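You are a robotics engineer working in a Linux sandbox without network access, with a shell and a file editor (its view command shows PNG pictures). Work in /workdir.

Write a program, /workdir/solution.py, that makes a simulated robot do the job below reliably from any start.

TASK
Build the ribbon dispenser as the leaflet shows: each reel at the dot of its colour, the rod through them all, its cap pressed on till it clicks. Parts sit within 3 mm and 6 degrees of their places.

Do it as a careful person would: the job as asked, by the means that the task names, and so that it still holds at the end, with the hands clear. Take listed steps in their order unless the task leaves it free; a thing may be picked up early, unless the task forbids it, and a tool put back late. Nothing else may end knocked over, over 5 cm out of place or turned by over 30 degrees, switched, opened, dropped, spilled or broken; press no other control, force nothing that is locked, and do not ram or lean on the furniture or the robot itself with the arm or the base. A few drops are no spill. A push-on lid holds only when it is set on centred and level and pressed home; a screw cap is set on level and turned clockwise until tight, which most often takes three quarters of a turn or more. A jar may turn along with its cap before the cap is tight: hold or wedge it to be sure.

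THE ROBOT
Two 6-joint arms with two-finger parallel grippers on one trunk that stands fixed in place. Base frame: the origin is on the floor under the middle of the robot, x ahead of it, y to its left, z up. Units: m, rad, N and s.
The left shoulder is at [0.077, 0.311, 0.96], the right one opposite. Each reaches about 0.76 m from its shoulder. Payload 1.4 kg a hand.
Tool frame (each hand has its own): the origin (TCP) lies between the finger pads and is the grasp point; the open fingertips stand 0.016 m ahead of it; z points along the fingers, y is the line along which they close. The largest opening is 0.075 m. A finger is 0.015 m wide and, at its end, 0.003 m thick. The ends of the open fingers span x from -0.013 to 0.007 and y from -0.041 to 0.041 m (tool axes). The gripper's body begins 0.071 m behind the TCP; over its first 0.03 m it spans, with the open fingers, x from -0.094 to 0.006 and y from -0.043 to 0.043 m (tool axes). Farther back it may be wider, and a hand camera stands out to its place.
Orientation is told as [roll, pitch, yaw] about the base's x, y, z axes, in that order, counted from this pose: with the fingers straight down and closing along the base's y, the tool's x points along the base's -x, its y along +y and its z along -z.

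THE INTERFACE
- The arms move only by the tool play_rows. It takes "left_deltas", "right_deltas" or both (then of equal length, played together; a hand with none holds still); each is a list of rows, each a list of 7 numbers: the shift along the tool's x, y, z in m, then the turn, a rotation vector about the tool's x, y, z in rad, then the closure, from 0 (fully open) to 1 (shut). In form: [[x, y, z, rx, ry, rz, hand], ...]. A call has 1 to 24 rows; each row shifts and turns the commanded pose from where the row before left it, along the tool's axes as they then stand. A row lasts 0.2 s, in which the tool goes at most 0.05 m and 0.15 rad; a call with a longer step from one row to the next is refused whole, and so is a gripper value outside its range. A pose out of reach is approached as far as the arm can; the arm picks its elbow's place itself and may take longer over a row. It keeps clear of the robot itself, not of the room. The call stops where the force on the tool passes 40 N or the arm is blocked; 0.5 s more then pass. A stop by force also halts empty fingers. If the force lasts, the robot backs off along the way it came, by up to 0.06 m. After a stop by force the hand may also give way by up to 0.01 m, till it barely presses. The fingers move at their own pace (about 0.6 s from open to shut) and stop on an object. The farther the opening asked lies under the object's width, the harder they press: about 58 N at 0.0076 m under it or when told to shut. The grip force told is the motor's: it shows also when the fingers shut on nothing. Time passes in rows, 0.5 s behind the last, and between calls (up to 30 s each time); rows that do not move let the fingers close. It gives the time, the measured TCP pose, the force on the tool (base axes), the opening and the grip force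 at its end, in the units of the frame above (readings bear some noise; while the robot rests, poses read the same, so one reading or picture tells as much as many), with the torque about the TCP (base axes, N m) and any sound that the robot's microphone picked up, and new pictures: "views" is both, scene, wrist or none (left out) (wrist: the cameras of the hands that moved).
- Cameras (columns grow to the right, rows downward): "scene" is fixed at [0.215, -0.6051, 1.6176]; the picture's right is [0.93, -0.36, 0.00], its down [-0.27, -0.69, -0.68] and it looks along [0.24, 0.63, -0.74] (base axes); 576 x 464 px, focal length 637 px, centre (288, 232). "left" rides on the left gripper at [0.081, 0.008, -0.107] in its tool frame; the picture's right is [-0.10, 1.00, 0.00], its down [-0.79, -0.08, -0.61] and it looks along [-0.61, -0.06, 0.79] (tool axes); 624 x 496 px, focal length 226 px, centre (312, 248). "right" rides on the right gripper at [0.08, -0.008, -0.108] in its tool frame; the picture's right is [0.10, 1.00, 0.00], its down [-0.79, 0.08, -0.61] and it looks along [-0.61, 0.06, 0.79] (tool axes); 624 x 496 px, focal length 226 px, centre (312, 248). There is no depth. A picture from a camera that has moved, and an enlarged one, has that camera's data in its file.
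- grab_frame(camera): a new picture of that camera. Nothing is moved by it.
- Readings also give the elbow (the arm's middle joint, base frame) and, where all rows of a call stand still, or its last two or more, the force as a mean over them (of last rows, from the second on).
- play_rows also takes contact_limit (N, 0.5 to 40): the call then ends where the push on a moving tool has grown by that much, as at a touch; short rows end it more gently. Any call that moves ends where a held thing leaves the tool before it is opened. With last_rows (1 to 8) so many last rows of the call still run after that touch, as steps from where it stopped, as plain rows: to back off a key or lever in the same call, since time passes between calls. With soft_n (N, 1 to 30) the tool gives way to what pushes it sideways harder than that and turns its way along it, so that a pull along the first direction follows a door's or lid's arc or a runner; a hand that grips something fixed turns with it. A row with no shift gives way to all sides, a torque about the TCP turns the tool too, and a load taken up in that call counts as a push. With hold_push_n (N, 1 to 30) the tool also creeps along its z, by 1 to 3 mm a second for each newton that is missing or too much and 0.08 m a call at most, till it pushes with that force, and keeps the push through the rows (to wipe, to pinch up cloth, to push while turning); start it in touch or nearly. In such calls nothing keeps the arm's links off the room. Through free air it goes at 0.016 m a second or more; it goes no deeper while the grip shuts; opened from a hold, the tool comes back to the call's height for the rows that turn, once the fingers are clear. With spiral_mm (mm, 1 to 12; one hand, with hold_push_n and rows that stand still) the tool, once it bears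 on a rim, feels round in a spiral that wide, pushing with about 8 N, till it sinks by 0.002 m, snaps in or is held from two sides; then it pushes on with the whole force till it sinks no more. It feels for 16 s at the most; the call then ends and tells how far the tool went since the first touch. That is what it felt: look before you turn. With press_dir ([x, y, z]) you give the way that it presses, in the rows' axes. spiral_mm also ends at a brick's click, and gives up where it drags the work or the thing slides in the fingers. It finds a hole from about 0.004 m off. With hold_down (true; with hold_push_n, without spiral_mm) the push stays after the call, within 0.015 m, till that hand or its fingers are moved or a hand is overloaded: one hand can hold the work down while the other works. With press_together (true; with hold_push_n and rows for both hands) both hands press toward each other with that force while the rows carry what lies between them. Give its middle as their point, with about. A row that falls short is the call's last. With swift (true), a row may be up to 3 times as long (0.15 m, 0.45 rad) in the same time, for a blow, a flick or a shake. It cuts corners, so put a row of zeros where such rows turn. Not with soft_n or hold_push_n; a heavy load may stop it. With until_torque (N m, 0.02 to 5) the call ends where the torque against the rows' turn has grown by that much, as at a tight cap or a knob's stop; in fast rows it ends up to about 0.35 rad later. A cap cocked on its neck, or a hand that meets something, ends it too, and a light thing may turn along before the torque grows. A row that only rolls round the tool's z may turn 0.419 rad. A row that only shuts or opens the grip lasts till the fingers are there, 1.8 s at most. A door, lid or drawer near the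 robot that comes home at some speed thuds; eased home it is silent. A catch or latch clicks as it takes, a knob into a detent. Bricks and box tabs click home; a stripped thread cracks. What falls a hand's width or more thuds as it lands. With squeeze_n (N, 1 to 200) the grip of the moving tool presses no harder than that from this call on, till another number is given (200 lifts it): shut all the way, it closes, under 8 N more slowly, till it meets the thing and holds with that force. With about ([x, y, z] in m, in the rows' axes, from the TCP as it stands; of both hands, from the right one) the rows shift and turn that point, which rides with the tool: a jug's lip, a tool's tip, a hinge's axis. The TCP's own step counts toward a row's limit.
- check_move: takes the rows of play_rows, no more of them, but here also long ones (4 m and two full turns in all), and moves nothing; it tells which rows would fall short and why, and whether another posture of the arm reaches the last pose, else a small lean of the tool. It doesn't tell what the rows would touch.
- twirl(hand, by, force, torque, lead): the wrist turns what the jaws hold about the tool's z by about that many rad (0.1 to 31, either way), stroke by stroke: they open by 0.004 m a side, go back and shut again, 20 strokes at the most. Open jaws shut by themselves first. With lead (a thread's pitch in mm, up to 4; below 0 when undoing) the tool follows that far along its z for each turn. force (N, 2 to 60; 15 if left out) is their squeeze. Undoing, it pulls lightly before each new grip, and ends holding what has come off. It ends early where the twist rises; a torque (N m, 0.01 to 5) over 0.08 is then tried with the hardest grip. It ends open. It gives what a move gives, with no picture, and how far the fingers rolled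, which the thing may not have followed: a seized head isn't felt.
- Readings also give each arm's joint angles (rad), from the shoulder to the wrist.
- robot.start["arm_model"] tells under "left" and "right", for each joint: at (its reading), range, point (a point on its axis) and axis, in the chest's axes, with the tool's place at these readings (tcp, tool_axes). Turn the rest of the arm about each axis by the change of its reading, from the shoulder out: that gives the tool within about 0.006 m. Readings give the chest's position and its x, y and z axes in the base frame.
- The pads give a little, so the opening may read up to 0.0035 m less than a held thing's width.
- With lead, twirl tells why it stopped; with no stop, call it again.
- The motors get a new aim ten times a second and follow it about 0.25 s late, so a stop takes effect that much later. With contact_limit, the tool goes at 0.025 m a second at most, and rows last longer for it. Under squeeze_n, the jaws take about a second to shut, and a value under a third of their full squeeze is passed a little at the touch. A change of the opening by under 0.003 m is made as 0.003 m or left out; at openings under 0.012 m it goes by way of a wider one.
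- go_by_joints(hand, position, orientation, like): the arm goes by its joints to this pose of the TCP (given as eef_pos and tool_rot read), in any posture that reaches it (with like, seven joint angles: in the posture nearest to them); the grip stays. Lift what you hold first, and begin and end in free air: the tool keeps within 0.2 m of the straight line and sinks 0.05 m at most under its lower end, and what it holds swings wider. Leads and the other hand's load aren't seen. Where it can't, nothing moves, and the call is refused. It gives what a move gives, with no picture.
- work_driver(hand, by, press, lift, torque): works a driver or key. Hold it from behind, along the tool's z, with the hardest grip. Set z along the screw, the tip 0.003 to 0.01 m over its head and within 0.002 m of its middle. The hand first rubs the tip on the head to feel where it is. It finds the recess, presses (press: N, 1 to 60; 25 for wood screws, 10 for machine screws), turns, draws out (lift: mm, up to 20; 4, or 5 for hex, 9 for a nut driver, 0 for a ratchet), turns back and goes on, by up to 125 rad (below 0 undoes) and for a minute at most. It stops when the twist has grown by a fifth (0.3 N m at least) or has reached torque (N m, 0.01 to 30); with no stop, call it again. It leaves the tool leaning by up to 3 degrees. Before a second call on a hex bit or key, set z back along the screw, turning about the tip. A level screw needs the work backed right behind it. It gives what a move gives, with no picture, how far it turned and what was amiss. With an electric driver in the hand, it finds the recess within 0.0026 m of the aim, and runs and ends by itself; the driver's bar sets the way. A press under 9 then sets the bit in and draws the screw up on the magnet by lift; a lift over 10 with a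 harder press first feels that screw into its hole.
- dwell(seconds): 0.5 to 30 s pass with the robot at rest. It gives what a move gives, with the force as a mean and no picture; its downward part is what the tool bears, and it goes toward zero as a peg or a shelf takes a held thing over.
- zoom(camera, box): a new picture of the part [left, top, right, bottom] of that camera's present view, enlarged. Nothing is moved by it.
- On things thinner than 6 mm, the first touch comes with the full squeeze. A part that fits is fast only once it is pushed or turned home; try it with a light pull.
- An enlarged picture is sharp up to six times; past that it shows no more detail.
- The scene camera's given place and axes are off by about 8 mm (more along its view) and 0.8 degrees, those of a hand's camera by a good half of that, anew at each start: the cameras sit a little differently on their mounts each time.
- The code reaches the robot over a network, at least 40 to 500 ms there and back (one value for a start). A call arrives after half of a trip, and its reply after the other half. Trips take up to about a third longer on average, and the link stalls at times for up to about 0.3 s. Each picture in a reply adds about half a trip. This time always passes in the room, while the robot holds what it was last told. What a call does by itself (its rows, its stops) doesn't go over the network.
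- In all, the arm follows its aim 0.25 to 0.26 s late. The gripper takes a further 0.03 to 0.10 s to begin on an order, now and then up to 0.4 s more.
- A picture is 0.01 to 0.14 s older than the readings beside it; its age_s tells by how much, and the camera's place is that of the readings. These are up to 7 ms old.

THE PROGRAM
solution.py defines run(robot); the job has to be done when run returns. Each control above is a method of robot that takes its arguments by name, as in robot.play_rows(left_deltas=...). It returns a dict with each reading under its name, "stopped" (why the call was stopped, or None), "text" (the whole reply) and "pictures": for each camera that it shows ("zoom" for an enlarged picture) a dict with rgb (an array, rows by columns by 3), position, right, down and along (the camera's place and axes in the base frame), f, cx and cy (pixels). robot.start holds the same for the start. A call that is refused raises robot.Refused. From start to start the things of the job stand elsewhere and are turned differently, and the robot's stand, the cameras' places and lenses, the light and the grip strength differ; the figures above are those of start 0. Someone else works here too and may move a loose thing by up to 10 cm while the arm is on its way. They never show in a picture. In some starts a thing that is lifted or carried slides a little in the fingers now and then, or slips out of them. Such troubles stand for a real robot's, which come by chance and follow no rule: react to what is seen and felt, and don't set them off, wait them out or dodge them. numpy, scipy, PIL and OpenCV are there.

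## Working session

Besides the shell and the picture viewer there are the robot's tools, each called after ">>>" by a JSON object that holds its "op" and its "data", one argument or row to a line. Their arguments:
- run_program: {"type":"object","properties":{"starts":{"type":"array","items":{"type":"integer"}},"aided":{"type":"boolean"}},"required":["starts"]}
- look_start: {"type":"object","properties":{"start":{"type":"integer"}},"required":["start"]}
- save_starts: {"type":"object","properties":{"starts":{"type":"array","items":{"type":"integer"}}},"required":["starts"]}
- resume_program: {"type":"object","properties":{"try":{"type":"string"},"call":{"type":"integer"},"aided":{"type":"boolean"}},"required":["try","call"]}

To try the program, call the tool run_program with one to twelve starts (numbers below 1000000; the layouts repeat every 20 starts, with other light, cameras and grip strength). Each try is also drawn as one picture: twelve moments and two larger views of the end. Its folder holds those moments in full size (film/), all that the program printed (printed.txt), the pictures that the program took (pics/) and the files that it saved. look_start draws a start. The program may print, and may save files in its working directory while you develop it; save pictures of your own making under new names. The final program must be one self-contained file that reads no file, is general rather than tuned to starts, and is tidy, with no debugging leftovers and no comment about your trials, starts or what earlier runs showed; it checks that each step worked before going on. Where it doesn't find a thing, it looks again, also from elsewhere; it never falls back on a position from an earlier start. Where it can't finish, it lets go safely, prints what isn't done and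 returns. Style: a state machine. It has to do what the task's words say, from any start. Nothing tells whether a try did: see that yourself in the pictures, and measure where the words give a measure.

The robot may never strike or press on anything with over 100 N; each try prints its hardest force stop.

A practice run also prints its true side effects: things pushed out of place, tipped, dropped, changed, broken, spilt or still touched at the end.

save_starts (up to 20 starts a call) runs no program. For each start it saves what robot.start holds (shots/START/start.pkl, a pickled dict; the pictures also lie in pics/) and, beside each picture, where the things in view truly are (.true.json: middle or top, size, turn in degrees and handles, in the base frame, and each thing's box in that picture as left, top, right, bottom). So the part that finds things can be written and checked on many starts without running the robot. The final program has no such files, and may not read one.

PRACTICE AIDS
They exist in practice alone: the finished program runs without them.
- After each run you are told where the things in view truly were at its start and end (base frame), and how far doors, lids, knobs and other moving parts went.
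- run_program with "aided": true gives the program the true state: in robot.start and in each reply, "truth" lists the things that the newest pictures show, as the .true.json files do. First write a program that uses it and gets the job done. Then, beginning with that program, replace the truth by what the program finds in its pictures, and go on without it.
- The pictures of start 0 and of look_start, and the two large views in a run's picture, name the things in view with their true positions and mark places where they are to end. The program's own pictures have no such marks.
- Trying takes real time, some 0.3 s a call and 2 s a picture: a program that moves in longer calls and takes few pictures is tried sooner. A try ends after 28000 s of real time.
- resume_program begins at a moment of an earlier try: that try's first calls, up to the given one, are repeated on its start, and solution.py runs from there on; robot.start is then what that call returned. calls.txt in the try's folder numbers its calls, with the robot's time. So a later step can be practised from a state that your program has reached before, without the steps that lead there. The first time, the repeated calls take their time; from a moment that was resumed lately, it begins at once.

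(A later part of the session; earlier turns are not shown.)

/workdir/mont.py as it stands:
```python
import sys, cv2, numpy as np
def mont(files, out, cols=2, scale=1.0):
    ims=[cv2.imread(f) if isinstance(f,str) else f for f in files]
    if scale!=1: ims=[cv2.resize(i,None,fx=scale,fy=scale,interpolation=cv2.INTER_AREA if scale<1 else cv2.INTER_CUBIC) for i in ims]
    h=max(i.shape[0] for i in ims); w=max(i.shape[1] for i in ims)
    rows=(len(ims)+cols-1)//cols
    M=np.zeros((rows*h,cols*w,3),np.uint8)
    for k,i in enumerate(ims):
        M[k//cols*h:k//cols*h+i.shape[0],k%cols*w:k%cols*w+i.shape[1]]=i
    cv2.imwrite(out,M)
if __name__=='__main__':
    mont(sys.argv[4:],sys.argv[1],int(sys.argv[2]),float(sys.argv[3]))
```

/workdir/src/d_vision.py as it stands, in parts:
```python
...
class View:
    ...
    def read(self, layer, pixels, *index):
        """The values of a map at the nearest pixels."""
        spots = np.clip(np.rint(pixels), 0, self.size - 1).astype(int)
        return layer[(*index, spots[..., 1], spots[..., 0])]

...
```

>>> {"op": "run_program", "data": {
  "starts": [16,17,19,23,27,30,31,28,25,33,20,22]
}}

```text
start 16: the program ran to its end; ended at 774 s after 527 calls; force stops 0; side effects: none; picture: runs/033_start16/film.png
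truly, at the start (base frame, m): dispenser cradle middle [0.484, 0.017, 0.755], turned -102.0 degrees; end board middle [0.54, 0.24, 0.773], turned -90.0 degrees; end board middle [0.54, -0.14, 0.773], turned -90.0 degrees; divider middle [0.355, -0.14, 0.767], turned -90.0 degrees; divider middle [0.355, -0.195, 0.767], turned -90.0 degrees; divider middle [0.355, -0.25, 0.767], turned -90.0 degrees; divider middle [0.45, -0.17, 0.767], turned -90.0 degrees; divider middle [0.45, -0.225, 0.767], turned -90.0 degrees; red satin reel middle [0.45, 0.302, 0.765], turned 180.0 degrees; orange satin reel middle [0.355, 0.24, 0.765], turned 180.0 degrees; yellow satin reel middle [0.45, 0.364, 0.765], turned 180.0 degrees; green satin reel middle [0.355, 0.364, 0.765], turned 180.0 degrees; blue satin reel middle [0.45, 0.24, 0.765], turned 180.0 degrees; purple satin reel middle [0.355, 0.302, 0.765], turned 180.0 degrees; reel rod middle [0.355, 0.055, 0.756], turned -90.0 degrees; rod cap middle [0.54, -0.23, 0.749], turned 90.0 degrees
truly, at the end (base frame, m): dispenser cradle middle [0.438, 0.016, 0.755], turned -91.0 degrees; end board middle [0.44, 0.121, 0.787], turned -91.0 degrees; end board middle [0.435, -0.088, 0.787], turned -91.0 degrees; divider middle [0.436, -0.052, 0.781], turned -91.0 degrees; divider middle [0.437, -0.018, 0.781], turned -91.0 degrees; divider middle [0.437, 0.017, 0.781], turned -91.0 degrees; divider middle [0.438, 0.051, 0.781], turned -91.0 degrees; divider middle [0.439, 0.085, 0.781], turned -91.0 degrees; red satin reel middle [0.44, 0.102, 0.783], turned 179.0 degrees; orange satin reel middle [0.439, 0.066, 0.782], turned 91.0 degrees; yellow satin reel middle [0.438, 0.034, 0.783], turned -1.0 degrees; green satin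 reel middle [0.437, -0.001, 0.782], turned -2.0 degrees; blue satin reel middle [0.436, -0.033, 0.782], turned 179.0 degrees; purple satin reel middle [0.435, -0.071, 0.782], turned -1.0 degrees; reel rod middle [0.439, 0.021, 0.782], turned 179.0 degrees; rod cap middle [0.54, -0.23, 0.749], turned 90.0 degrees
fit_cap 524 the right hand cannot reach that far

start 17: the program ran to its end; ended at 844 s after 557 calls; force stops 0; side effects: ribbon dispenser rod is still touched; picture: runs/033_start17/film.png
truly, at the start (base frame, m): dispenser cradle middle [0.467, 0.018, 0.755], turned 62.0 degrees; end board middle [0.49, 0.19, 0.773], turned -90.0 degrees; end board middle [0.49, -0.19, 0.773], turned -90.0 degrees; divider middle [0.305, -0.19, 0.767], turned -90.0 degrees; divider middle [0.305, -0.245, 0.767], turned -90.0 degrees; divider middle [0.305, -0.3, 0.767], turned -90.0 degrees; divider middle [0.4, -0.22, 0.767], turned -90.0 degrees; divider middle [0.4, -0.275, 0.767], turned -90.0 degrees; red satin reel middle [0.4, 0.252, 0.765], turned -180.0 degrees; orange satin reel middle [0.305, 0.19, 0.765], turned -180.0 degrees; yellow satin reel middle [0.4, 0.314, 0.765], turned -180.0 degrees; green satin reel middle [0.305, 0.314, 0.765], turned -180.0 degrees; blue satin reel middle [0.4, 0.19, 0.765], turned -180.0 degrees; purple satin reel middle [0.305, 0.252, 0.765], turned -180.0 degrees; reel rod middle [0.305, 0.005, 0.756], turned -90.0 degrees; rod cap middle [0.49, -0.28, 0.749], turned 90.0 degrees
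truly, at the end (base frame, m): dispenser cradle middle [0.395, -0.005, 0.755], turned -90.0 degrees; end board middle [0.394, 0.099, 0.787], turned -89.0 degrees; end board middle [0.396, -0.11, 0.787], turned -90.0 degrees; divider middle [0.395, -0.074, 0.781], turned -90.0 degrees; divider middle [0.395, -0.04, 0.781], turned -90.0 degrees; divider middle [0.395, -0.005, 0.781], turned -90.0 degrees; divider middle [0.395, 0.029, 0.781], turned -90.0 degrees; divider middle [0.395, 0.063, 0.781], turned -90.0 degrees; red satin reel middle [0.394, 0.079, 0.783], turned -180.0 degrees; orange satin reel middle [0.395, 0.046, 0.782], turned -96.0 degrees; yellow satin reel middle [0.395, 0.011, 0.782], turned -180.0 degrees; green satin reel middle [0.395, -0.023, 0.783], turned -180.0 degrees; blue satin reel middle [0.395, -0.055, 0.782], turned -180.0 degrees; purple satin reel middle [0.395, -0.091, 0.783], turned 0.0 degrees; reel rod middle [0.395, -0.003, 0.782], turned -179.0 degrees; rod cap middle [0.49, -0.28, 0.749], turned 90.0 degrees
fit_cap 554 the cap is not between the fingers

start 19: the program ran to its end; ended at 1120 s after 664 calls; force stops 0; side effects: none; picture: runs/033_start19/film.png
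truly, at the start (base frame, m): dispenser cradle middle [0.577, -0.008, 0.755], turned -80.0 degrees; end board middle [0.54, 0.19, 0.773], turned -90.0 degrees; end board middle [0.54, -0.19, 0.773], turned -90.0 degrees; divider middle [0.355, -0.19, 0.767], turned -90.0 degrees; divider middle [0.355, -0.245, 0.767], turned -90.0 degrees; divider middle [0.355, -0.3, 0.767], turned -90.0 degrees; divider middle [0.45, -0.22, 0.767], turned -90.0 degrees; divider middle [0.45, -0.275, 0.767], turned -90.0 degrees; red satin reel middle [0.45, 0.252, 0.765], turned 180.0 degrees; orange satin reel middle [0.355, 0.19, 0.765], turned 180.0 degrees; yellow satin reel middle [0.45, 0.314, 0.765], turned 180.0 degrees; green satin reel middle [0.355, 0.314, 0.765], turned 180.0 degrees; blue satin reel middle [0.45, 0.19, 0.765], turned 180.0 degrees; purple satin reel middle [0.355, 0.252, 0.765], turned 180.0 degrees; reel rod middle [0.355, 0.005, 0.756], turned -90.0 degrees; rod cap middle [0.54, -0.28, 0.749], turned 90.0 degrees
truly, at the end (base frame, m): dispenser cradle middle [0.443, 0.001, 0.755], turned -92.0 degrees; end board middle [0.447, 0.105, 0.787], turned -92.0 degrees; end board middle [0.439, -0.104, 0.787], turned -92.0 degrees; divider middle [0.44, -0.068, 0.781], turned -92.0 degrees; divider middle [0.441, -0.034, 0.781], turned -92.0 degrees; divider middle [0.442, 0.001, 0.781], turned -92.0 degrees; divider middle [0.444, 0.035, 0.781], turned -92.0 degrees; divider middle [0.445, 0.069, 0.781], turned -92.0 degrees; red satin reel middle [0.446, 0.087, 0.783], turned 178.0 degrees; orange satin reel middle [0.445, 0.053, 0.782], turned -111.0 degrees; yellow satin reel middle [0.443, 0.019, 0.783], turned 178.0 degrees; green satin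 reel middle [0.442, -0.017, 0.782], turned -110.0 degrees; blue satin reel middle [0.441, -0.051, 0.783], turned -2.0 degrees; purple satin reel middle [0.439, -0.086, 0.783], turned -2.0 degrees; reel rod middle [0.444, 0.005, 0.782], turned 178.0 degrees; rod cap middle [0.439, -0.121, 0.782], turned -2.0 degrees
done 664 1304

start 23: the program ran to its end; ended at 900 s after 645 calls; force stops 0; side effects: none; picture: runs/033_start23/film.png
truly, at the start (base frame, m): dispenser cradle middle [0.531, 0.042, 0.755], turned 55.0 degrees; end board middle [0.54, 0.24, 0.773], turned -90.0 degrees; end board middle [0.54, -0.14, 0.773], turned -90.0 degrees; divider middle [0.355, -0.14, 0.767], turned -90.0 degrees; divider middle [0.355, -0.195, 0.767], turned -90.0 degrees; divider middle [0.355, -0.25, 0.767], turned -90.0 degrees; divider middle [0.45, -0.17, 0.767], turned -90.0 degrees; divider middle [0.45, -0.225, 0.767], turned -90.0 degrees; red satin reel middle [0.45, 0.302, 0.765], turned 180.0 degrees; orange satin reel middle [0.355, 0.24, 0.765], turned 180.0 degrees; yellow satin reel middle [0.45, 0.364, 0.765], turned 180.0 degrees; green satin reel middle [0.355, 0.364, 0.765], turned 180.0 degrees; blue satin reel middle [0.45, 0.24, 0.765], turned 180.0 degrees; purple satin reel middle [0.355, 0.302, 0.765], turned 180.0 degrees; reel rod middle [0.355, 0.055, 0.756], turned -90.0 degrees; rod cap middle [0.54, -0.23, 0.749], turned 90.0 degrees
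truly, at the end (base frame, m): dispenser cradle middle [0.444, 0.02, 0.755], turned -90.0 degrees; end board middle [0.445, 0.124, 0.787], turned -90.0 degrees; end board middle [0.445, -0.084, 0.787], turned -90.0 degrees; divider middle [0.444, -0.049, 0.781], turned -90.0 degrees; divider middle [0.445, -0.014, 0.781], turned -90.0 degrees; divider middle [0.444, 0.02, 0.781], turned -90.0 degrees; divider middle [0.444, 0.054, 0.781], turned -90.0 degrees; divider middle [0.444, 0.089, 0.781], turned -90.0 degrees; red satin reel middle [0.444, 0.106, 0.783], turned 180.0 degrees; orange satin reel middle [0.444, 0.07, 0.782], turned 0.0 degrees; yellow satin reel middle [0.444, 0.037, 0.782], turned 180.0 degrees; green satin reel middle [0.444, 0.005, 0.783], turned 180.0 degrees; blue satin reel middle [0.444, -0.031, 0.782], turned 0.0 degrees; purple satin reel middle [0.444, -0.064, 0.783], turned 0.0 degrees; reel rod middle [0.446, 0.024, 0.782], turned 0.0 degrees; rod cap middle [0.446, -0.102, 0.782], turned 180.0 degrees
done 645 1101

start 27: the program ran to its end; ended at 162 s after 77 calls; force stops 0; side effects: none; picture: runs/033_start27/film.png
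truly, at the start (base frame, m): dispenser cradle middle [0.513, -0.006, 0.755], turned -21.0 degrees; end board middle [0.54, 0.19, 0.773], turned -90.0 degrees; end board middle [0.54, -0.19, 0.773], turned -90.0 degrees; divider middle [0.355, -0.19, 0.767], turned -90.0 degrees; divider middle [0.355, -0.245, 0.767], turned -90.0 degrees; divider middle [0.355, -0.3, 0.767], turned -90.0 degrees; divider middle [0.45, -0.22, 0.767], turned -90.0 degrees; divider middle [0.45, -0.275, 0.767], turned -90.0 degrees; red satin reel middle [0.45, 0.252, 0.765], turned 180.0 degrees; orange satin reel middle [0.355, 0.19, 0.765], turned 180.0 degrees; yellow satin reel middle [0.45, 0.314, 0.765], turned 180.0 degrees; green satin reel middle [0.355, 0.314, 0.765], turned 180.0 degrees; blue satin reel middle [0.45, 0.19, 0.765], turned 180.0 degrees; purple satin reel middle [0.355, 0.252, 0.765], turned 180.0 degrees; reel rod middle [0.355, 0.005, 0.756], turned -90.0 degrees; rod cap middle [0.54, -0.28, 0.749], turned 90.0 degrees
truly, at the end (base frame, m): dispenser cradle middle [0.51, -0.105, 0.755], turned -12.0 degrees; end board middle [0.54, 0.19, 0.773], turned -90.0 degrees; divider middle [0.355, -0.19, 0.767], turned -90.0 degrees; divider middle [0.355, -0.245, 0.767], turned -90.0 degrees; divider middle [0.355, -0.3, 0.767], turned -90.0 degrees; divider middle [0.45, -0.22, 0.767], turned -90.0 degrees; divider middle [0.45, -0.275, 0.767], turned -90.0 degrees; red satin reel middle [0.45, 0.252, 0.765], turned 180.0 degrees; orange satin reel middle [0.355, 0.19, 0.765], turned 180.0 degrees; yellow satin reel middle [0.45, 0.314, 0.765], turned 180.0 degrees; green satin reel middle [0.355, 0.314, 0.765], turned 180.0 degrees; blue satin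 reel middle [0.45, 0.19, 0.765], turned 180.0 degrees; purple satin reel middle [0.355, 0.252, 0.765], turned 180.0 degrees; reel rod middle [0.355, 0.005, 0.756], turned -90.0 degrees; rod cap middle [0.54, -0.28, 0.749], turned 90.0 degrees; leaflet middle [0.785, -0.008, 0.873], turned -91.0 degrees
turn_cradle 74 the cradle is not where it was

start 30: the program ran to its end; ended at 704 s after 480 calls; force stops 0; side effects: ribbon dispenser rod is still touched; picture: runs/033_start30/film.png
truly, at the start (base frame, m): dispenser cradle middle [0.406, 0.005, 0.755], turned -82.0 degrees; end board middle [0.44, 0.19, 0.773], turned -90.0 degrees; end board middle [0.44, -0.19, 0.773], turned -90.0 degrees; divider middle [0.255, -0.19, 0.767], turned -90.0 degrees; divider middle [0.255, -0.245, 0.767], turned -90.0 degrees; divider middle [0.255, -0.3, 0.767], turned -90.0 degrees; divider middle [0.35, -0.22, 0.767], turned -90.0 degrees; divider middle [0.35, -0.275, 0.767], turned -90.0 degrees; red satin reel middle [0.35, 0.252, 0.765], turned 180.0 degrees; orange satin reel middle [0.255, 0.19, 0.765], turned 180.0 degrees; yellow satin reel middle [0.35, 0.314, 0.765], turned 180.0 degrees; green satin reel middle [0.255, 0.314, 0.765], turned 180.0 degrees; blue satin reel middle [0.35, 0.19, 0.765], turned 180.0 degrees; purple satin reel middle [0.255, 0.252, 0.765], turned 180.0 degrees; reel rod middle [0.255, 0.005, 0.756], turned -90.0 degrees; rod cap middle [0.44, -0.28, 0.749], turned 90.0 degrees
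truly, at the end (base frame, m): dispenser cradle middle [0.347, -0.02, 0.755], turned -90.0 degrees; end board middle [0.348, 0.085, 0.787], turned -90.0 degrees; end board middle [0.347, -0.124, 0.787], turned -90.0 degrees; divider middle [0.347, -0.089, 0.781], turned -90.0 degrees; divider middle [0.347, -0.054, 0.781], turned -90.0 degrees; divider middle [0.347, -0.02, 0.781], turned -90.0 degrees; divider middle [0.347, 0.015, 0.781], turned -90.0 degrees; divider middle [0.347, 0.049, 0.781], turned -90.0 degrees; red satin reel middle [0.348, 0.066, 0.782], turned -104.0 degrees; orange satin reel middle [0.347, 0.032, 0.783], turned 180.0 degrees; yellow satin reel middle [0.347, -0.002, 0.782], turned -103.0 degrees; blue satin reel middle [0.347, -0.071, 0.783], turned 0.0 degrees; purple satin reel middle [0.347, -0.105, 0.782], turned -103.0 degrees; reel rod middle [0.348, -0.017, 0.782], turned 180.0 degrees; rod cap middle [0.445, -0.34, 0.749], turned 95.0 degrees; leaflet middle [0.634, 0.105, 0.873], turned -87.0 degrees
fit_cap 477 the cap is not where it was

start 31: the program ran to its end; ended at 1044 s after 644 calls; force stops 0; side effects: none; picture: runs/033_start31/film.png
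truly, at the start (base frame, m): dispenser cradle middle [0.49, 0.012, 0.755], turned 92.0 degrees; end board middle [0.49, 0.24, 0.773], turned -90.0 degrees; end board middle [0.49, -0.14, 0.773], turned -90.0 degrees; divider middle [0.305, -0.14, 0.767], turned -90.0 degrees; divider middle [0.305, -0.195, 0.767], turned -90.0 degrees; divider middle [0.305, -0.25, 0.767], turned -90.0 degrees; divider middle [0.4, -0.17, 0.767], turned -90.0 degrees; divider middle [0.4, -0.225, 0.767], turned -90.0 degrees; red satin reel middle [0.4, 0.302, 0.765], turned 180.0 degrees; orange satin reel middle [0.305, 0.24, 0.765], turned 180.0 degrees; yellow satin reel middle [0.4, 0.364, 0.765], turned 180.0 degrees; green satin reel middle [0.305, 0.364, 0.765], turned 180.0 degrees; blue satin reel middle [0.4, 0.24, 0.765], turned 180.0 degrees; purple satin reel middle [0.305, 0.302, 0.765], turned 180.0 degrees; reel rod middle [0.305, 0.055, 0.756], turned -90.0 degrees; rod cap middle [0.49, -0.23, 0.749], turned 90.0 degrees
truly, at the end (base frame, m): dispenser cradle middle [0.396, 0.01, 0.755], turned -92.0 degrees; end board middle [0.399, 0.114, 0.787], turned -92.0 degrees; end board middle [0.393, -0.095, 0.787], turned -92.0 degrees; divider middle [0.394, -0.059, 0.781], turned -92.0 degrees; divider middle [0.394, -0.025, 0.781], turned -92.0 degrees; divider middle [0.395, 0.01, 0.781], turned -92.0 degrees; divider middle [0.396, 0.044, 0.781], turned -92.0 degrees; divider middle [0.397, 0.079, 0.781], turned -92.0 degrees; red satin reel middle [0.398, 0.095, 0.782], turned -138.0 degrees; orange satin reel middle [0.397, 0.061, 0.783], turned 178.0 degrees; yellow satin reel middle [0.396, 0.026, 0.783], turned 178.0 degrees; green satin reel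 middle [0.395, -0.008, 0.782], turned 178.0 degrees; blue satin reel middle [0.394, -0.041, 0.783], turned -2.0 degrees; purple satin reel middle [0.393, -0.075, 0.783], turned -2.0 degrees; reel rod middle [0.397, 0.012, 0.782], turned 179.0 degrees; rod cap middle [0.394, -0.114, 0.782], turned 178.0 degrees
done 644 1238

start 28: the program ran to its end; ended at 729 s after 495 calls; force stops 0; side effects: ribbon dispenser rod is still touched; picture: runs/033_start28/film.png
truly, at the start (base frame, m): dispenser cradle middle [0.416, 0.002, 0.755], turned 87.0 degrees; end board middle [0.44, 0.19, 0.773], turned -90.0 degrees; end board middle [0.44, -0.19, 0.773], turned -90.0 degrees; divider middle [0.255, -0.19, 0.767], turned -90.0 degrees; divider middle [0.255, -0.245, 0.767], turned -90.0 degrees; divider middle [0.255, -0.3, 0.767], turned -90.0 degrees; divider middle [0.35, -0.22, 0.767], turned -90.0 degrees; divider middle [0.35, -0.275, 0.767], turned -90.0 degrees; red satin reel middle [0.35, 0.252, 0.765], turned 180.0 degrees; orange satin reel middle [0.255, 0.19, 0.765], turned 180.0 degrees; yellow satin reel middle [0.35, 0.314, 0.765], turned 180.0 degrees; green satin reel middle [0.255, 0.314, 0.765], turned 180.0 degrees; blue satin reel middle [0.35, 0.19, 0.765], turned 180.0 degrees; purple satin reel middle [0.255, 0.252, 0.765], turned 180.0 degrees; reel rod middle [0.255, 0.005, 0.756], turned -90.0 degrees; rod cap middle [0.44, -0.28, 0.749], turned 90.0 degrees
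truly, at the end (base frame, m): dispenser cradle middle [0.355, -0.032, 0.755], turned -89.0 degrees; end board middle [0.353, 0.072, 0.787], turned -89.0 degrees; end board middle [0.356, -0.136, 0.787], turned -89.0 degrees; divider middle [0.356, -0.101, 0.781], turned -89.0 degrees; divider middle [0.355, -0.066, 0.781], turned -89.0 degrees; divider middle [0.355, -0.032, 0.781], turned -89.0 degrees; divider middle [0.354, 0.002, 0.781], turned -89.0 degrees; divider middle [0.353, 0.037, 0.781], turned -89.0 degrees; red satin reel middle [0.354, 0.052, 0.783], turned 1.0 degrees; orange satin reel middle [0.354, 0.019, 0.782], turned 99.0 degrees; yellow satin reel middle [0.355, -0.014, 0.782], turned 103.0 degrees; green satin reel middle [0.355, -0.05, 0.782], turned 107.0 degrees; blue satin reel middle [0.356, -0.083, 0.782], turned 111.0 degrees; purple satin reel middle [0.356, -0.117, 0.782], turned 114.0 degrees; reel rod middle [0.351, 0.216, 0.778], turned 143.0 degrees; leaflet middle [0.681, 0.006, 0.873], turned -103.0 degrees
fit_rod 492 the cradle is not where it was

start 25: the program ran to its end; ended at 977 s after 667 calls; force stops 0; side effects: none; picture: runs/033_start25/film.png
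truly, at the start (base frame, m): dispenser cradle middle [0.515, 0.045, 0.755], turned -145.0 degrees; end board middle [0.54, 0.24, 0.773], turned -90.0 degrees; end board middle [0.54, -0.14, 0.773], turned -90.0 degrees; divider middle [0.355, -0.14, 0.767], turned -90.0 degrees; divider middle [0.355, -0.195, 0.767], turned -90.0 degrees; divider middle [0.355, -0.25, 0.767], turned -90.0 degrees; divider middle [0.45, -0.17, 0.767], turned -90.0 degrees; divider middle [0.45, -0.225, 0.767], turned -90.0 degrees; red satin reel middle [0.45, 0.302, 0.765], turned 180.0 degrees; orange satin reel middle [0.355, 0.24, 0.765], turned 180.0 degrees; yellow satin reel middle [0.45, 0.364, 0.765], turned 180.0 degrees; green satin reel middle [0.355, 0.364, 0.765], turned 180.0 degrees; blue satin reel middle [0.45, 0.24, 0.765], turned 180.0 degrees; purple satin reel middle [0.355, 0.302, 0.765], turned 180.0 degrees; reel rod middle [0.355, 0.055, 0.756], turned -90.0 degrees; rod cap middle [0.54, -0.23, 0.749], turned 90.0 degrees
truly, at the end (base frame, m): dispenser cradle middle [0.441, 0.017, 0.755], turned -90.0 degrees; end board middle [0.441, 0.121, 0.787], turned -90.0 degrees; end board middle [0.442, -0.087, 0.787], turned -90.0 degrees; divider middle [0.442, -0.051, 0.781], turned -90.0 degrees; divider middle [0.441, -0.018, 0.781], turned -90.0 degrees; divider middle [0.441, 0.017, 0.781], turned -90.0 degrees; divider middle [0.441, 0.051, 0.781], turned -90.0 degrees; divider middle [0.44, 0.085, 0.781], turned -90.0 degrees; red satin reel middle [0.44, 0.103, 0.783], turned -180.0 degrees; orange satin reel middle [0.441, 0.068, 0.782], turned -123.0 degrees; yellow satin reel middle [0.441, 0.036, 0.783], turned -180.0 degrees; green satin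 reel middle [0.441, 0.0, 0.782], turned -138.0 degrees; blue satin reel middle [0.441, -0.033, 0.782], turned 0.0 degrees; purple satin reel middle [0.442, -0.069, 0.783], turned 0.0 degrees; reel rod middle [0.442, 0.02, 0.782], turned 0.0 degrees; rod cap middle [0.443, -0.105, 0.782], turned 179.0 degrees
done 667 1196

start 33: the program ran to its end; ended at 138 s after 76 calls; force stops 0; side effects: none; picture: runs/033_start33/film.png
truly, at the start (base frame, m): dispenser cradle middle [0.476, 0.019, 0.755], turned -125.0 degrees; end board middle [0.49, 0.19, 0.773], turned -90.0 degrees; end board middle [0.49, -0.19, 0.773], turned -90.0 degrees; divider middle [0.305, -0.19, 0.767], turned -90.0 degrees; divider middle [0.305, -0.245, 0.767], turned -90.0 degrees; divider middle [0.305, -0.3, 0.767], turned -90.0 degrees; divider middle [0.4, -0.22, 0.767], turned -90.0 degrees; divider middle [0.4, -0.275, 0.767], turned -90.0 degrees; red satin reel middle [0.4, 0.252, 0.765], turned 180.0 degrees; orange satin reel middle [0.305, 0.19, 0.765], turned 180.0 degrees; yellow satin reel middle [0.4, 0.314, 0.765], turned 180.0 degrees; green satin reel middle [0.305, 0.314, 0.765], turned 180.0 degrees; blue satin reel middle [0.4, 0.19, 0.765], turned 180.0 degrees; purple satin reel middle [0.305, 0.252, 0.765], turned 180.0 degrees; reel rod middle [0.305, 0.005, 0.756], turned -90.0 degrees; rod cap middle [0.49, -0.28, 0.749], turned 90.0 degrees
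truly, at the end (base frame, m): dispenser cradle middle [0.434, -0.043, 0.755], turned -125.0 degrees; end board middle [0.49, 0.19, 0.773], turned -90.0 degrees; end board middle [0.49, -0.19, 0.773], turned -90.0 degrees; divider middle [0.305, -0.19, 0.767], turned -90.0 degrees; divider middle [0.305, -0.245, 0.767], turned -90.0 degrees; divider middle [0.305, -0.3, 0.767], turned -90.0 degrees; divider middle [0.4, -0.22, 0.767], turned -90.0 degrees; divider middle [0.4, -0.275, 0.767], turned -90.0 degrees; red satin reel middle [0.4, 0.252, 0.765], turned 180.0 degrees; orange satin reel middle [0.305, 0.19, 0.765], turned 180.0 degrees; yellow satin reel middle [0.4, 0.314, 0.765], turned 180.0 degrees; green satin reel middle [0.305, 0.314, 0.765], turned 180.0 degrees; blue satin reel middle [0.4, 0.19, 0.765], turned 180.0 degrees; purple satin reel middle [0.305, 0.252, 0.765], turned 180.0 degrees; reel rod middle [0.305, 0.005, 0.756], turned -90.0 degrees; rod cap middle [0.49, -0.28, 0.749], turned 90.0 degrees
turn_cradle 73 the cradle is not where it was

start 20: the program ran to its end; ended at 740 s after 463 calls; force stops 0; side effects: ribbon dispenser wall4 is still touched; picture: runs/033_start20/film.png
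truly, at the start (base frame, m): dispenser cradle middle [0.587, 0.017, 0.755], turned 78.0 degrees; end board middle [0.64, 0.24, 0.773], turned -90.0 degrees; end board middle [0.64, -0.14, 0.773], turned -90.0 degrees; divider middle [0.455, -0.14, 0.767], turned -90.0 degrees; divider middle [0.455, -0.195, 0.767], turned -90.0 degrees; divider middle [0.455, -0.25, 0.767], turned -90.0 degrees; divider middle [0.55, -0.17, 0.767], turned -90.0 degrees; divider middle [0.55, -0.225, 0.767], turned -90.0 degrees; red satin reel middle [0.55, 0.302, 0.765], turned -180.0 degrees; orange satin reel middle [0.455, 0.24, 0.765], turned -180.0 degrees; yellow satin reel middle [0.55, 0.364, 0.765], turned -180.0 degrees; green satin reel middle [0.455, 0.364, 0.765], turned -180.0 degrees; blue satin reel middle [0.55, 0.24, 0.765], turned -180.0 degrees; purple satin reel middle [0.455, 0.302, 0.765], turned -180.0 degrees; reel rod middle [0.455, 0.055, 0.756], turned -90.0 degrees; rod cap middle [0.64, -0.23, 0.749], turned 90.0 degrees
truly, at the end (base frame, m): dispenser cradle middle [0.539, 0.011, 0.755], turned -89.0 degrees; end board middle [0.538, 0.115, 0.787], turned -90.0 degrees; end board middle [0.539, -0.093, 0.787], turned -89.0 degrees; divider middle [0.539, -0.058, 0.781], turned -89.0 degrees; divider middle [0.539, -0.023, 0.781], turned -89.0 degrees; divider middle [0.539, 0.011, 0.781], turned -89.0 degrees; divider middle [0.539, 0.045, 0.781], turned -89.0 degrees; divider middle [0.536, 0.081, 0.807], turned -89.0 degrees; red satin reel middle [0.55, 0.302, 0.765], turned -180.0 degrees; orange satin reel middle [0.455, 0.24, 0.765], turned -180.0 degrees; yellow satin reel middle [0.55, 0.364, 0.765], turned -180.0 degrees; green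 satin reel middle [0.455, 0.364, 0.765], turned -180.0 degrees; blue satin reel middle [0.55, 0.24, 0.765], turned -180.0 degrees; purple satin reel middle [0.455, 0.302, 0.765], turned -180.0 degrees; reel rod middle [0.455, 0.055, 0.756], turned -90.0 degrees; rod cap middle [0.64, -0.23, 0.749], turned 90.0 degrees
fit_dividers 460 the divider does not go into its slot

start 22: the program ran to its end; ended at 840 s after 562 calls; force stops 0; side effects: none; picture: runs/033_start22/film.png
truly, at the start (base frame, m): dispenser cradle middle [0.431, 0.014, 0.755], turned -42.0 degrees; end board middle [0.44, 0.24, 0.773], turned -90.0 degrees; end board middle [0.44, -0.14, 0.773], turned -90.0 degrees; divider middle [0.255, -0.14, 0.767], turned -90.0 degrees; divider middle [0.255, -0.195, 0.767], turned -90.0 degrees; divider middle [0.255, -0.25, 0.767], turned -90.0 degrees; divider middle [0.35, -0.17, 0.767], turned -90.0 degrees; divider middle [0.35, -0.225, 0.767], turned -90.0 degrees; red satin reel middle [0.35, 0.302, 0.765], turned 180.0 degrees; orange satin reel middle [0.255, 0.24, 0.765], turned 180.0 degrees; yellow satin reel middle [0.35, 0.364, 0.765], turned 180.0 degrees; green satin reel middle [0.255, 0.364, 0.765], turned 180.0 degrees; blue satin reel middle [0.35, 0.24, 0.765], turned 180.0 degrees; purple satin reel middle [0.255, 0.302, 0.765], turned 180.0 degrees; reel rod middle [0.255, 0.055, 0.756], turned -90.0 degrees; rod cap middle [0.44, -0.23, 0.749], turned 90.0 degrees
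truly, at the end (base frame, m): dispenser cradle middle [0.357, 0.023, 0.755], turned -91.0 degrees; end board middle [0.359, 0.127, 0.787], turned -91.0 degrees; end board middle [0.355, -0.082, 0.787], turned -91.0 degrees; divider middle [0.356, -0.046, 0.781], turned -91.0 degrees; divider middle [0.356, -0.012, 0.781], turned -91.0 degrees; divider middle [0.357, 0.023, 0.781], turned -91.0 degrees; divider middle [0.357, 0.057, 0.781], turned -91.0 degrees; divider middle [0.358, 0.091, 0.781], turned -91.0 degrees; red satin reel middle [0.358, 0.107, 0.783], turned -1.0 degrees; orange satin reel middle [0.358, 0.076, 0.782], turned -94.0 degrees; yellow satin reel middle [0.357, 0.041, 0.782], turned -111.0 degrees; green satin reel middle [0.356, 0.006, 0.782], turned -104.0 degrees; blue satin reel middle [0.356, -0.027, 0.782], turned -98.0 degrees; purple satin reel middle [0.355, -0.063, 0.783], turned -1.0 degrees; reel rod middle [0.357, 0.027, 0.782], turned 178.0 degrees; rod cap middle [0.354, -0.099, 0.782], turned 178.0 degrees
done 562 1039
```

```bash
cd /workdir; for s in 17; do awk '/STATE fit_cap/,0' runs/033_start$s/notes.txt | cut -c1-150; done; echo; awk '/STATE fit_rod/,0' runs/033_start28/notes.txt | cut -c1-150; echo; tail -52 runs/033_start20/notes.txt | grep -v "close view" | cut -c1-110
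```

```text
[527] STATE fit_cap
[533] close view left 0.88 192 [ 0.6  1.4 -0.9  0.6  3.9  2.7]
[533]    offset rod 0.81 72 [  0.7  -1.7  -0.8 -28.8   7.2   5.5]
[537] taken [ 0.3 -1.8 -0.   4.9  0.1  3. ] [-0.2 -0.1 -0.3  4.   0.8 -2.6] 0.019
[541] inspect cap 0.9 157 [ 0.5 -2.1  0.7  3.  -0.6 -0.1]
[544] bad grip 0.0217
[547] bad grip 0.0217
[553] bad grip 0.0217
[554] SETBACK the cap is not between the fingers
[554] STATE setback

[456] STATE fit_rod
[460] inspect rod 0.87 145 [ 0.5  0.1 -0.5 -0.8  0.  -0.4]
[464] taken [ 1.3 -0.8 -0.8  1.7  3.   5.1] [ 1.2 -0.6  0.2 -2.2 -5.8 -1.3] 0.019
[476] close view right 0.97 318 [ -1.    1.2   0.9   3.5 -12.7  -3.7]
[479] close view right 0.8 276 [-0.7 -0.5 -0.7  2.  -0.7 -2. ]
[479] measure 0.7 327 [ 1.4  0.5 -4.4 24.1  0.4 -8.5]
[486] poised [  1.5 240.7  -4.4] [14.6 -8.  -1.1] [ 0.   4.8 -1.3] 0.019
[487] close view right 0.85 283 [-0.4 -3.9 -0.3  1.9 -0.2 -5.7]
[489] close view right 0.32 292 [-0.7  1.7  0.6  3.8 -4.2 -7.2]
[491] close view right 0.29 291 [-0.8  1.7  0.7  2.5 -4.3 -8.2]
[492] SETBACK the cradle is not where it was
[492] STATE setback

[396]    lower [ 1.8  3.2 15.7] [ 14. -91.   1.] [0.5 0.2 1.5]
[397]    lower [-1.   4.8 14.4] [ 15. -19.   2.] [-4.5 -5.1  1.2]
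[401] measure 0.99 135 [-0.1 -0.   0.  -0.4 -3.9  0.1]
[403]    hover [-2.9 -0.4 19.9]
[404]    lower [ 0.9  3.4 17.6] [ 18. -96.   2.] [-0.3  0.   1.4]
[406]    lower [ 0.2  4.2 14.7] [ 14. -17.   2.] [-3.1 -2.6  0.8]
[410] measure 0.93 133 [ 0.1  0.   0.1 -1.   4.2 -0.4]
[411]    hover [ 1.6  0.  19.8]
[412]    lower [ 3.2  1.2 16.3] [ 10. -93.   0.] [0.8 0.7 1.4]
[413]    lower [-0.3  3.9 14.5] [ 10. -23.   2.] [-4.3 -3.4  0.5]
[417] measure 0.96 135 [-0.1 -0.  -0.   1.5 -4.7  0.1]
[419]    hover [-0.1  1.4 19.8]
[420]    lower [ 1.   3.3 15.8] [ 13. -91.  -1.] [-0.2 -1.9  1.6]
[421]    lower [-0.2  4.2 15. ] [ 15. -19.   8.] [-2.7 -2.6 -0.2]
[425] measure 0.98 133 [ 0.1  0.  -0.  -1.   5.4  0.1]
[426]    hover [-0.7 -1.8 19.7]
[427]    lower [ 1.2 -0.5 16.1] [  8. -90.   0.] [-1.1 -0.4 -0.2]
[428]    lower [-0.3  3.7 14.9] [ 14. -19.   9.] [-3.6 -3.9  0.6]
[432] measure 0.97 135 [-0.1 -0.  -0.1  2.5 -2.7 -0.2]
[433]    hover [-3.1 -0.2 20. ]
[434]    lower [-0.9  2.1 18.1] [ 12. -91.   1.] [0.4 0.2 0.7]
[436]    lower [-0.4  5.7 14.9] [ 14. -17.   8.] [-3.9 -4.3  0.7]
[440] measure 0.96 135 [ 0.1 -0.  -0.  -0.3  2.5 -0.2]
[441]    hover [ 2.2  0.3 19.6]
[442]    lower [ 4.4  2.8 17.2] [ 14. -94.  -3.] [0.1 0.1 1.1]
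[443]    lower [-0.8  4.3 14.1] [ 11. -19.   2.] [-4.  -3.4  0.5]
[447] measure 0.98 134 [-0.   0.   0.1 -0.  -0.  -0.2]
[448]    hover [-0.4  1.4 20.4]
[449]    lower [ 0.   4.2 14.9] [ 11. -89.   5.] [0.4 0.6 1.7]
[450]    lower [-0.4  5.2 14.9] [ 16. -23.   8.] [-0.7  0.  -0.2]
[454] measure 0.98 133 [ 0.   0.  -0.2 -1.   0.   0.1]
[455]    hover [-1.2 -1.4 19.8]
[456]    lower [-1.1 -2.4 14.9] [  1. -86.  -2.] [1.  0.5 1.1]
[458]    lower [-0.7  4.4 15. ] [ 12. -17.   2.] [-4.3 -4.4  0.9]
[460] SETBACK the divider does not go into its slot
[460] STATE setback
```

```bash
cd /workdir && ls runs/033_start17 | tail -8; ls runs/033_start28 | tail -14; python3 mont.py v/a.png 3 0.7 $(ls runs/033_start17/ov*_cap.jpg) runs/033_start17/setback_scene.jpg $(ls runs/033_start17/ov*setback.jpg | tail -1) $(ls runs/033_start28/ov*load.jpg | tail -2) runs/033_start28/setback_scene.jpg
```

```text
state_find_parts.pkl
state_fit_boards.pkl
state_fit_cap.pkl
state_fit_dividers.pkl
state_fit_reels.pkl
state_fit_rod.pkl
state_setback.pkl
state_turn_cradle.pkl
ov039_bad.jpg
ov040_setback.jpg
ov041_setback.jpg
pics
printed.txt
setback_scene.jpg
solution.py
state_find_parts.pkl
state_fit_boards.pkl
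state_fit_dividers.pkl
state_fit_reels.pkl
state_fit_rod.pkl
state_setback.pkl
state_turn_cradle.pkl
```

View /workdir/v/a.png

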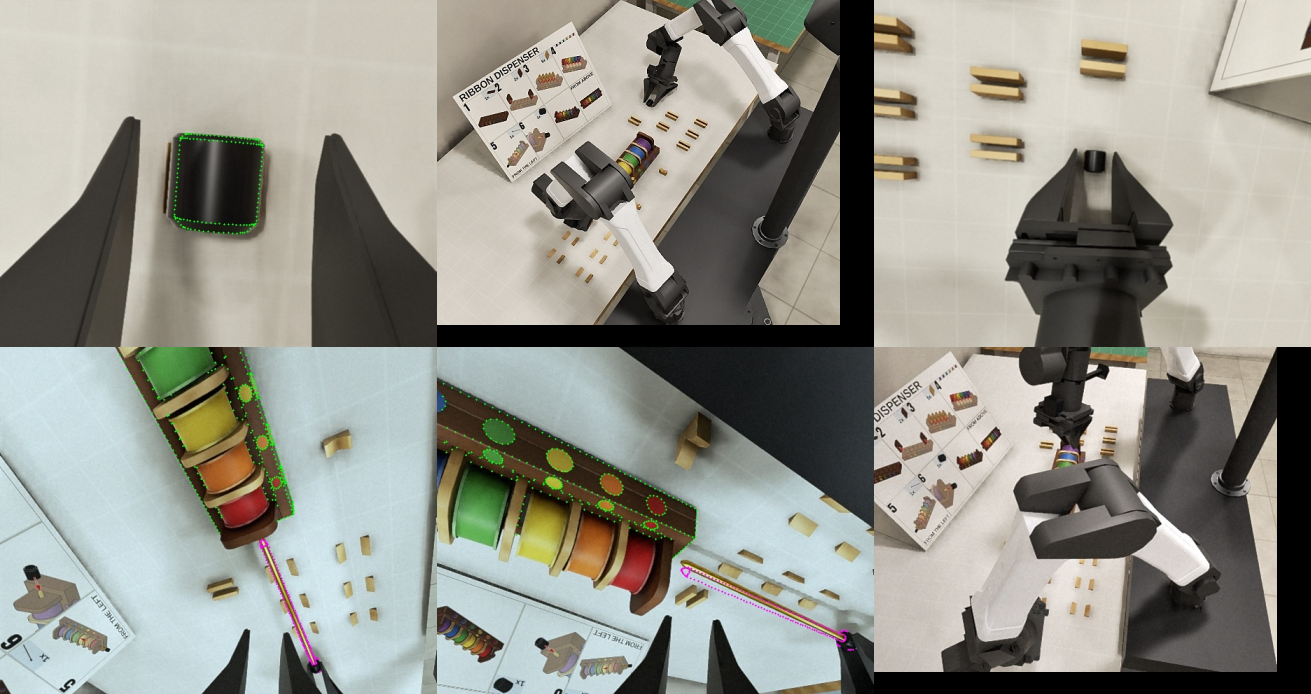

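```bash
cd /workdir && python3 mont.py v/a.png 2 1.0 $(ls runs/033_start28/ov*load.jpg | tail -2) runs/033_start28/ov039_bad.jpg runs/033_start28/ov040_setback.jpg; sed -n '464,492p' runs/033_start28/calls.txt | tr '\n' ';'
```

```text
464 691.9 s play_rows;465 693.3 s play_rows;466 695.1 s play_rows;467 697.7 s play_rows;468 699.3 s play_rows;469 700.3 s play_rows;470 701.3 s play_rows;471 702.3 s play_rows;472 703.3 s play_rows;473 704.4 s play_rows;474 705.4 s play_rows;475 709.2 s play_rows;476 709.3 s zoom;477 712.2 s play_rows;478 713.6 s dwell;479 713.7 s zoom;480 715.8 s play_rows;481 716.8 s play_rows;482 717.8 s play_rows;483 718.8 s play_rows;484 719.8 s play_rows;485 720.8 s play_rows;486 721.8 s play_rows;487 721.9 s zoom;488 723.9 s play_rows;489 724.0 s zoom;490 726.0 s dwell;491 726.0 s zoom;492 728.0 s dwell;
```

View /workdir/v/a.png

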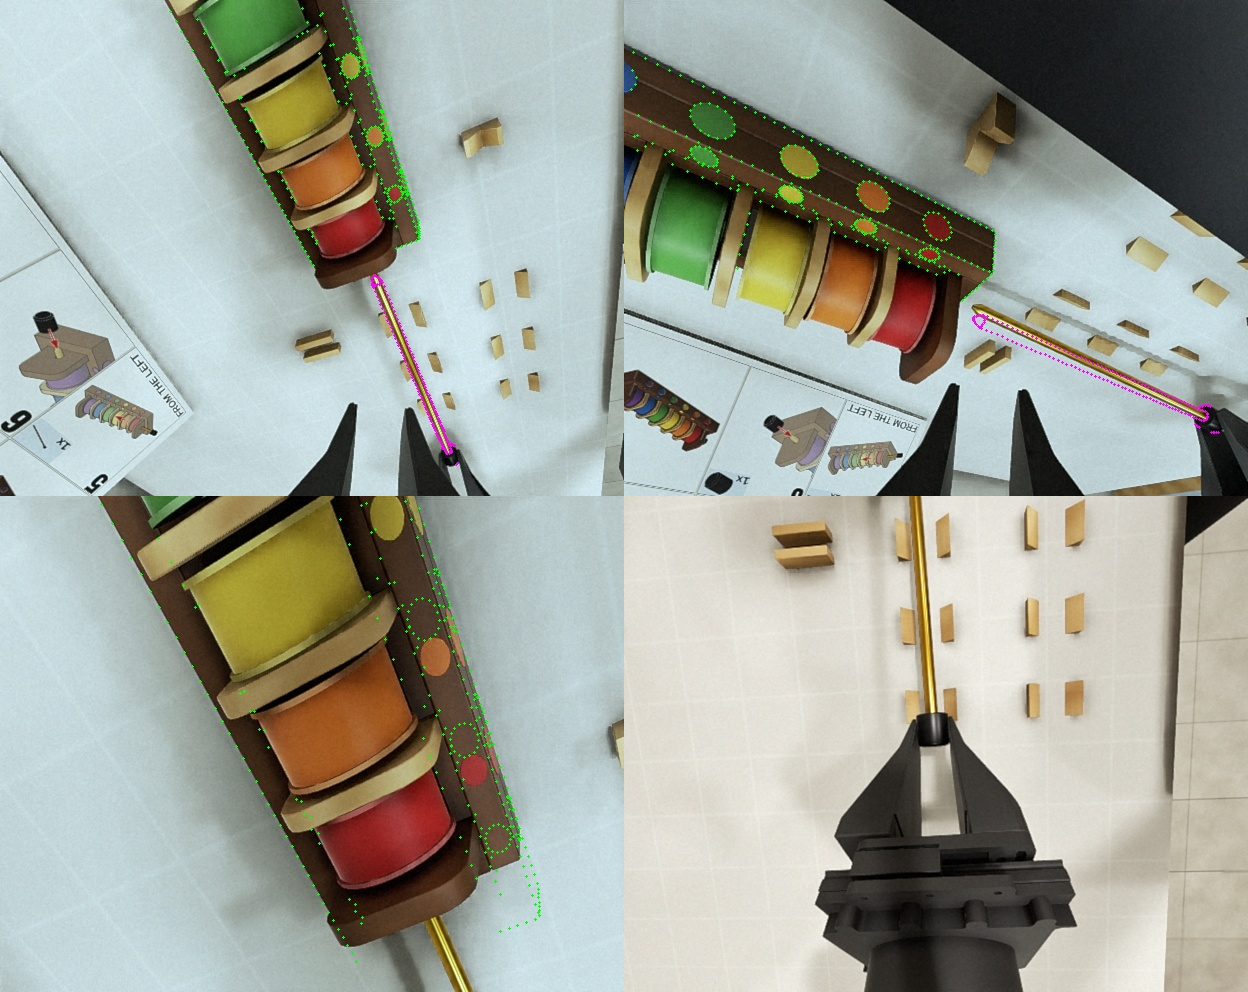

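```bash
cd /workdir && cat > st1.py <<'EOF'
import sys,glob,re,numpy as np
def nums(s): return [float(x) for x in re.findall(r'-?\d+\.?\d*',s)]
for d in sorted(glob.glob(f'runs/{sys.argv[1]}_start*')):
    L=open(d+'/notes.txt').read().split('\n'); out=[]; cur=None; ms=[]
    for l in L:
        if '=====' in l:
            if cur and cur['n']: out.append(f"{cur['k']}{cur['n']}")
            cur=dict(k=l.split()[2][4:5],n=0,first=True)
        elif 'hover' in l or 'poised' in l or 'force 4' in l: cur['n']+=1
        elif ' measure ' in l and cur['first']:
            cur['first']=False; v=nums(l.split('[')[2]); ms.append(f"{v[2]:.0f}/{(v[3] if cur['k']=='r' else v[4]):.0f}")
    if cur['n']: out.append(f"{cur['k']}{cur['n']}")
    print(d[14:],' '.join(out),'|',' '.join(ms))
EOF
python3 st1.py 033; grep -h "bad grip" runs/033*/notes.txt | wc -l;  grep -c "bad grip" runs/033*/notes.txt | tr '\n' ' '; grep -h "REPLY" runs/033*/notes.txt | grep -v snap | cut -c1-170 | head
```

```text
16 b1 b1 d1 d1 d1 d1 d1 r1 r1 r1 r1 r1 r1 r1 | 1/-1 1/1 -1/-0 0/-6 0/1 1/-1 1/-7 -4/-1
17 b1 b1 d1 d1 d1 d1 d1 r1 r1 r1 r1 r1 r1 r1 | 2/3 3/-6 1/8 3/2 1/0 2/6 2/1 -1/2
19 b1 b1 d1 d1 d1 d1 d2 r1 r1 r1 r1 r1 r1 r1 c1 | 2/-1 1/-4 -0/5 1/6 1/6 1/7 0/3 -3/-4 0/-0
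20 b1 b1 d1 d1 d1 d1 d10 | 1/-5 2/5 -0/3 -0/7 1/-10 1/-3 -1/11
22 b1 b2 d1 d1 d2 d1 d1 r1 r1 r1 r1 r1 r1 r1 c1 | 1/-9 0/5 0/-7 1/7 -6/-31 1/-1 2/-3 -2/1 -1/0
23 b1 b2 d1 d1 d1 d1 d1 r1 r1 r1 r1 r1 r1 r1 c1 | 4/6 4/-5 0/7 -1/4 0/0 0/2 1/-2 -1/9 -2/-0
25 b1 b1 d1 d1 d1 d1 d1 r2 r1 r1 r1 r1 r1 r1 c1 | 1/-4 2/-7 0/3 -1/-3 -0/-7 -0/-12 2/-14 -2/-6 -1/-0
27  | 
28 b1 b1 d1 d1 d1 d1 d1 r1 r1 r1 r1 r1 r1 r1 | 1/7 2/11 1/9 -6/-16 1/3 2/8 0/12 -4/24
30 b1 b1 d1 d1 d1 d1 d1 r1 r1 r1 r1 r1 r1 r1 | -0/8 0/4 0/2 0/3 2/-5 -0/1 -0/2 -2/10
31 b1 b1 d1 d1 d1 d1 d1 r1 r1 r1 r1 r1 r1 r1 c1 | 1/6 1/3 1/11 1/7 2/4 2/13 1/4 -2/2 -0/0
33  | 
6
runs/033_start16/notes.txt:0 runs/033_start17/notes.txt:3 runs/033_start19/notes.txt:0 runs/033_start20/notes.txt:0 runs/033_start22/notes.txt:0 runs/033_start23/notes.txt:2 runs/033_start25/notes.txt:1 runs/033_start27/notes.txt:0 runs/033_start28/notes.txt:0 runs/033_start30/notes.txt:0 runs/033_start31/notes.txt:0 runs/033_start33/notes.txt:0 [375] REPLY play_rows right hand out of reach, approached as far as the arm can: row 12 (row 12: the arm would meet the other arm; short by 0.011 m and 0.0 rad) []
```

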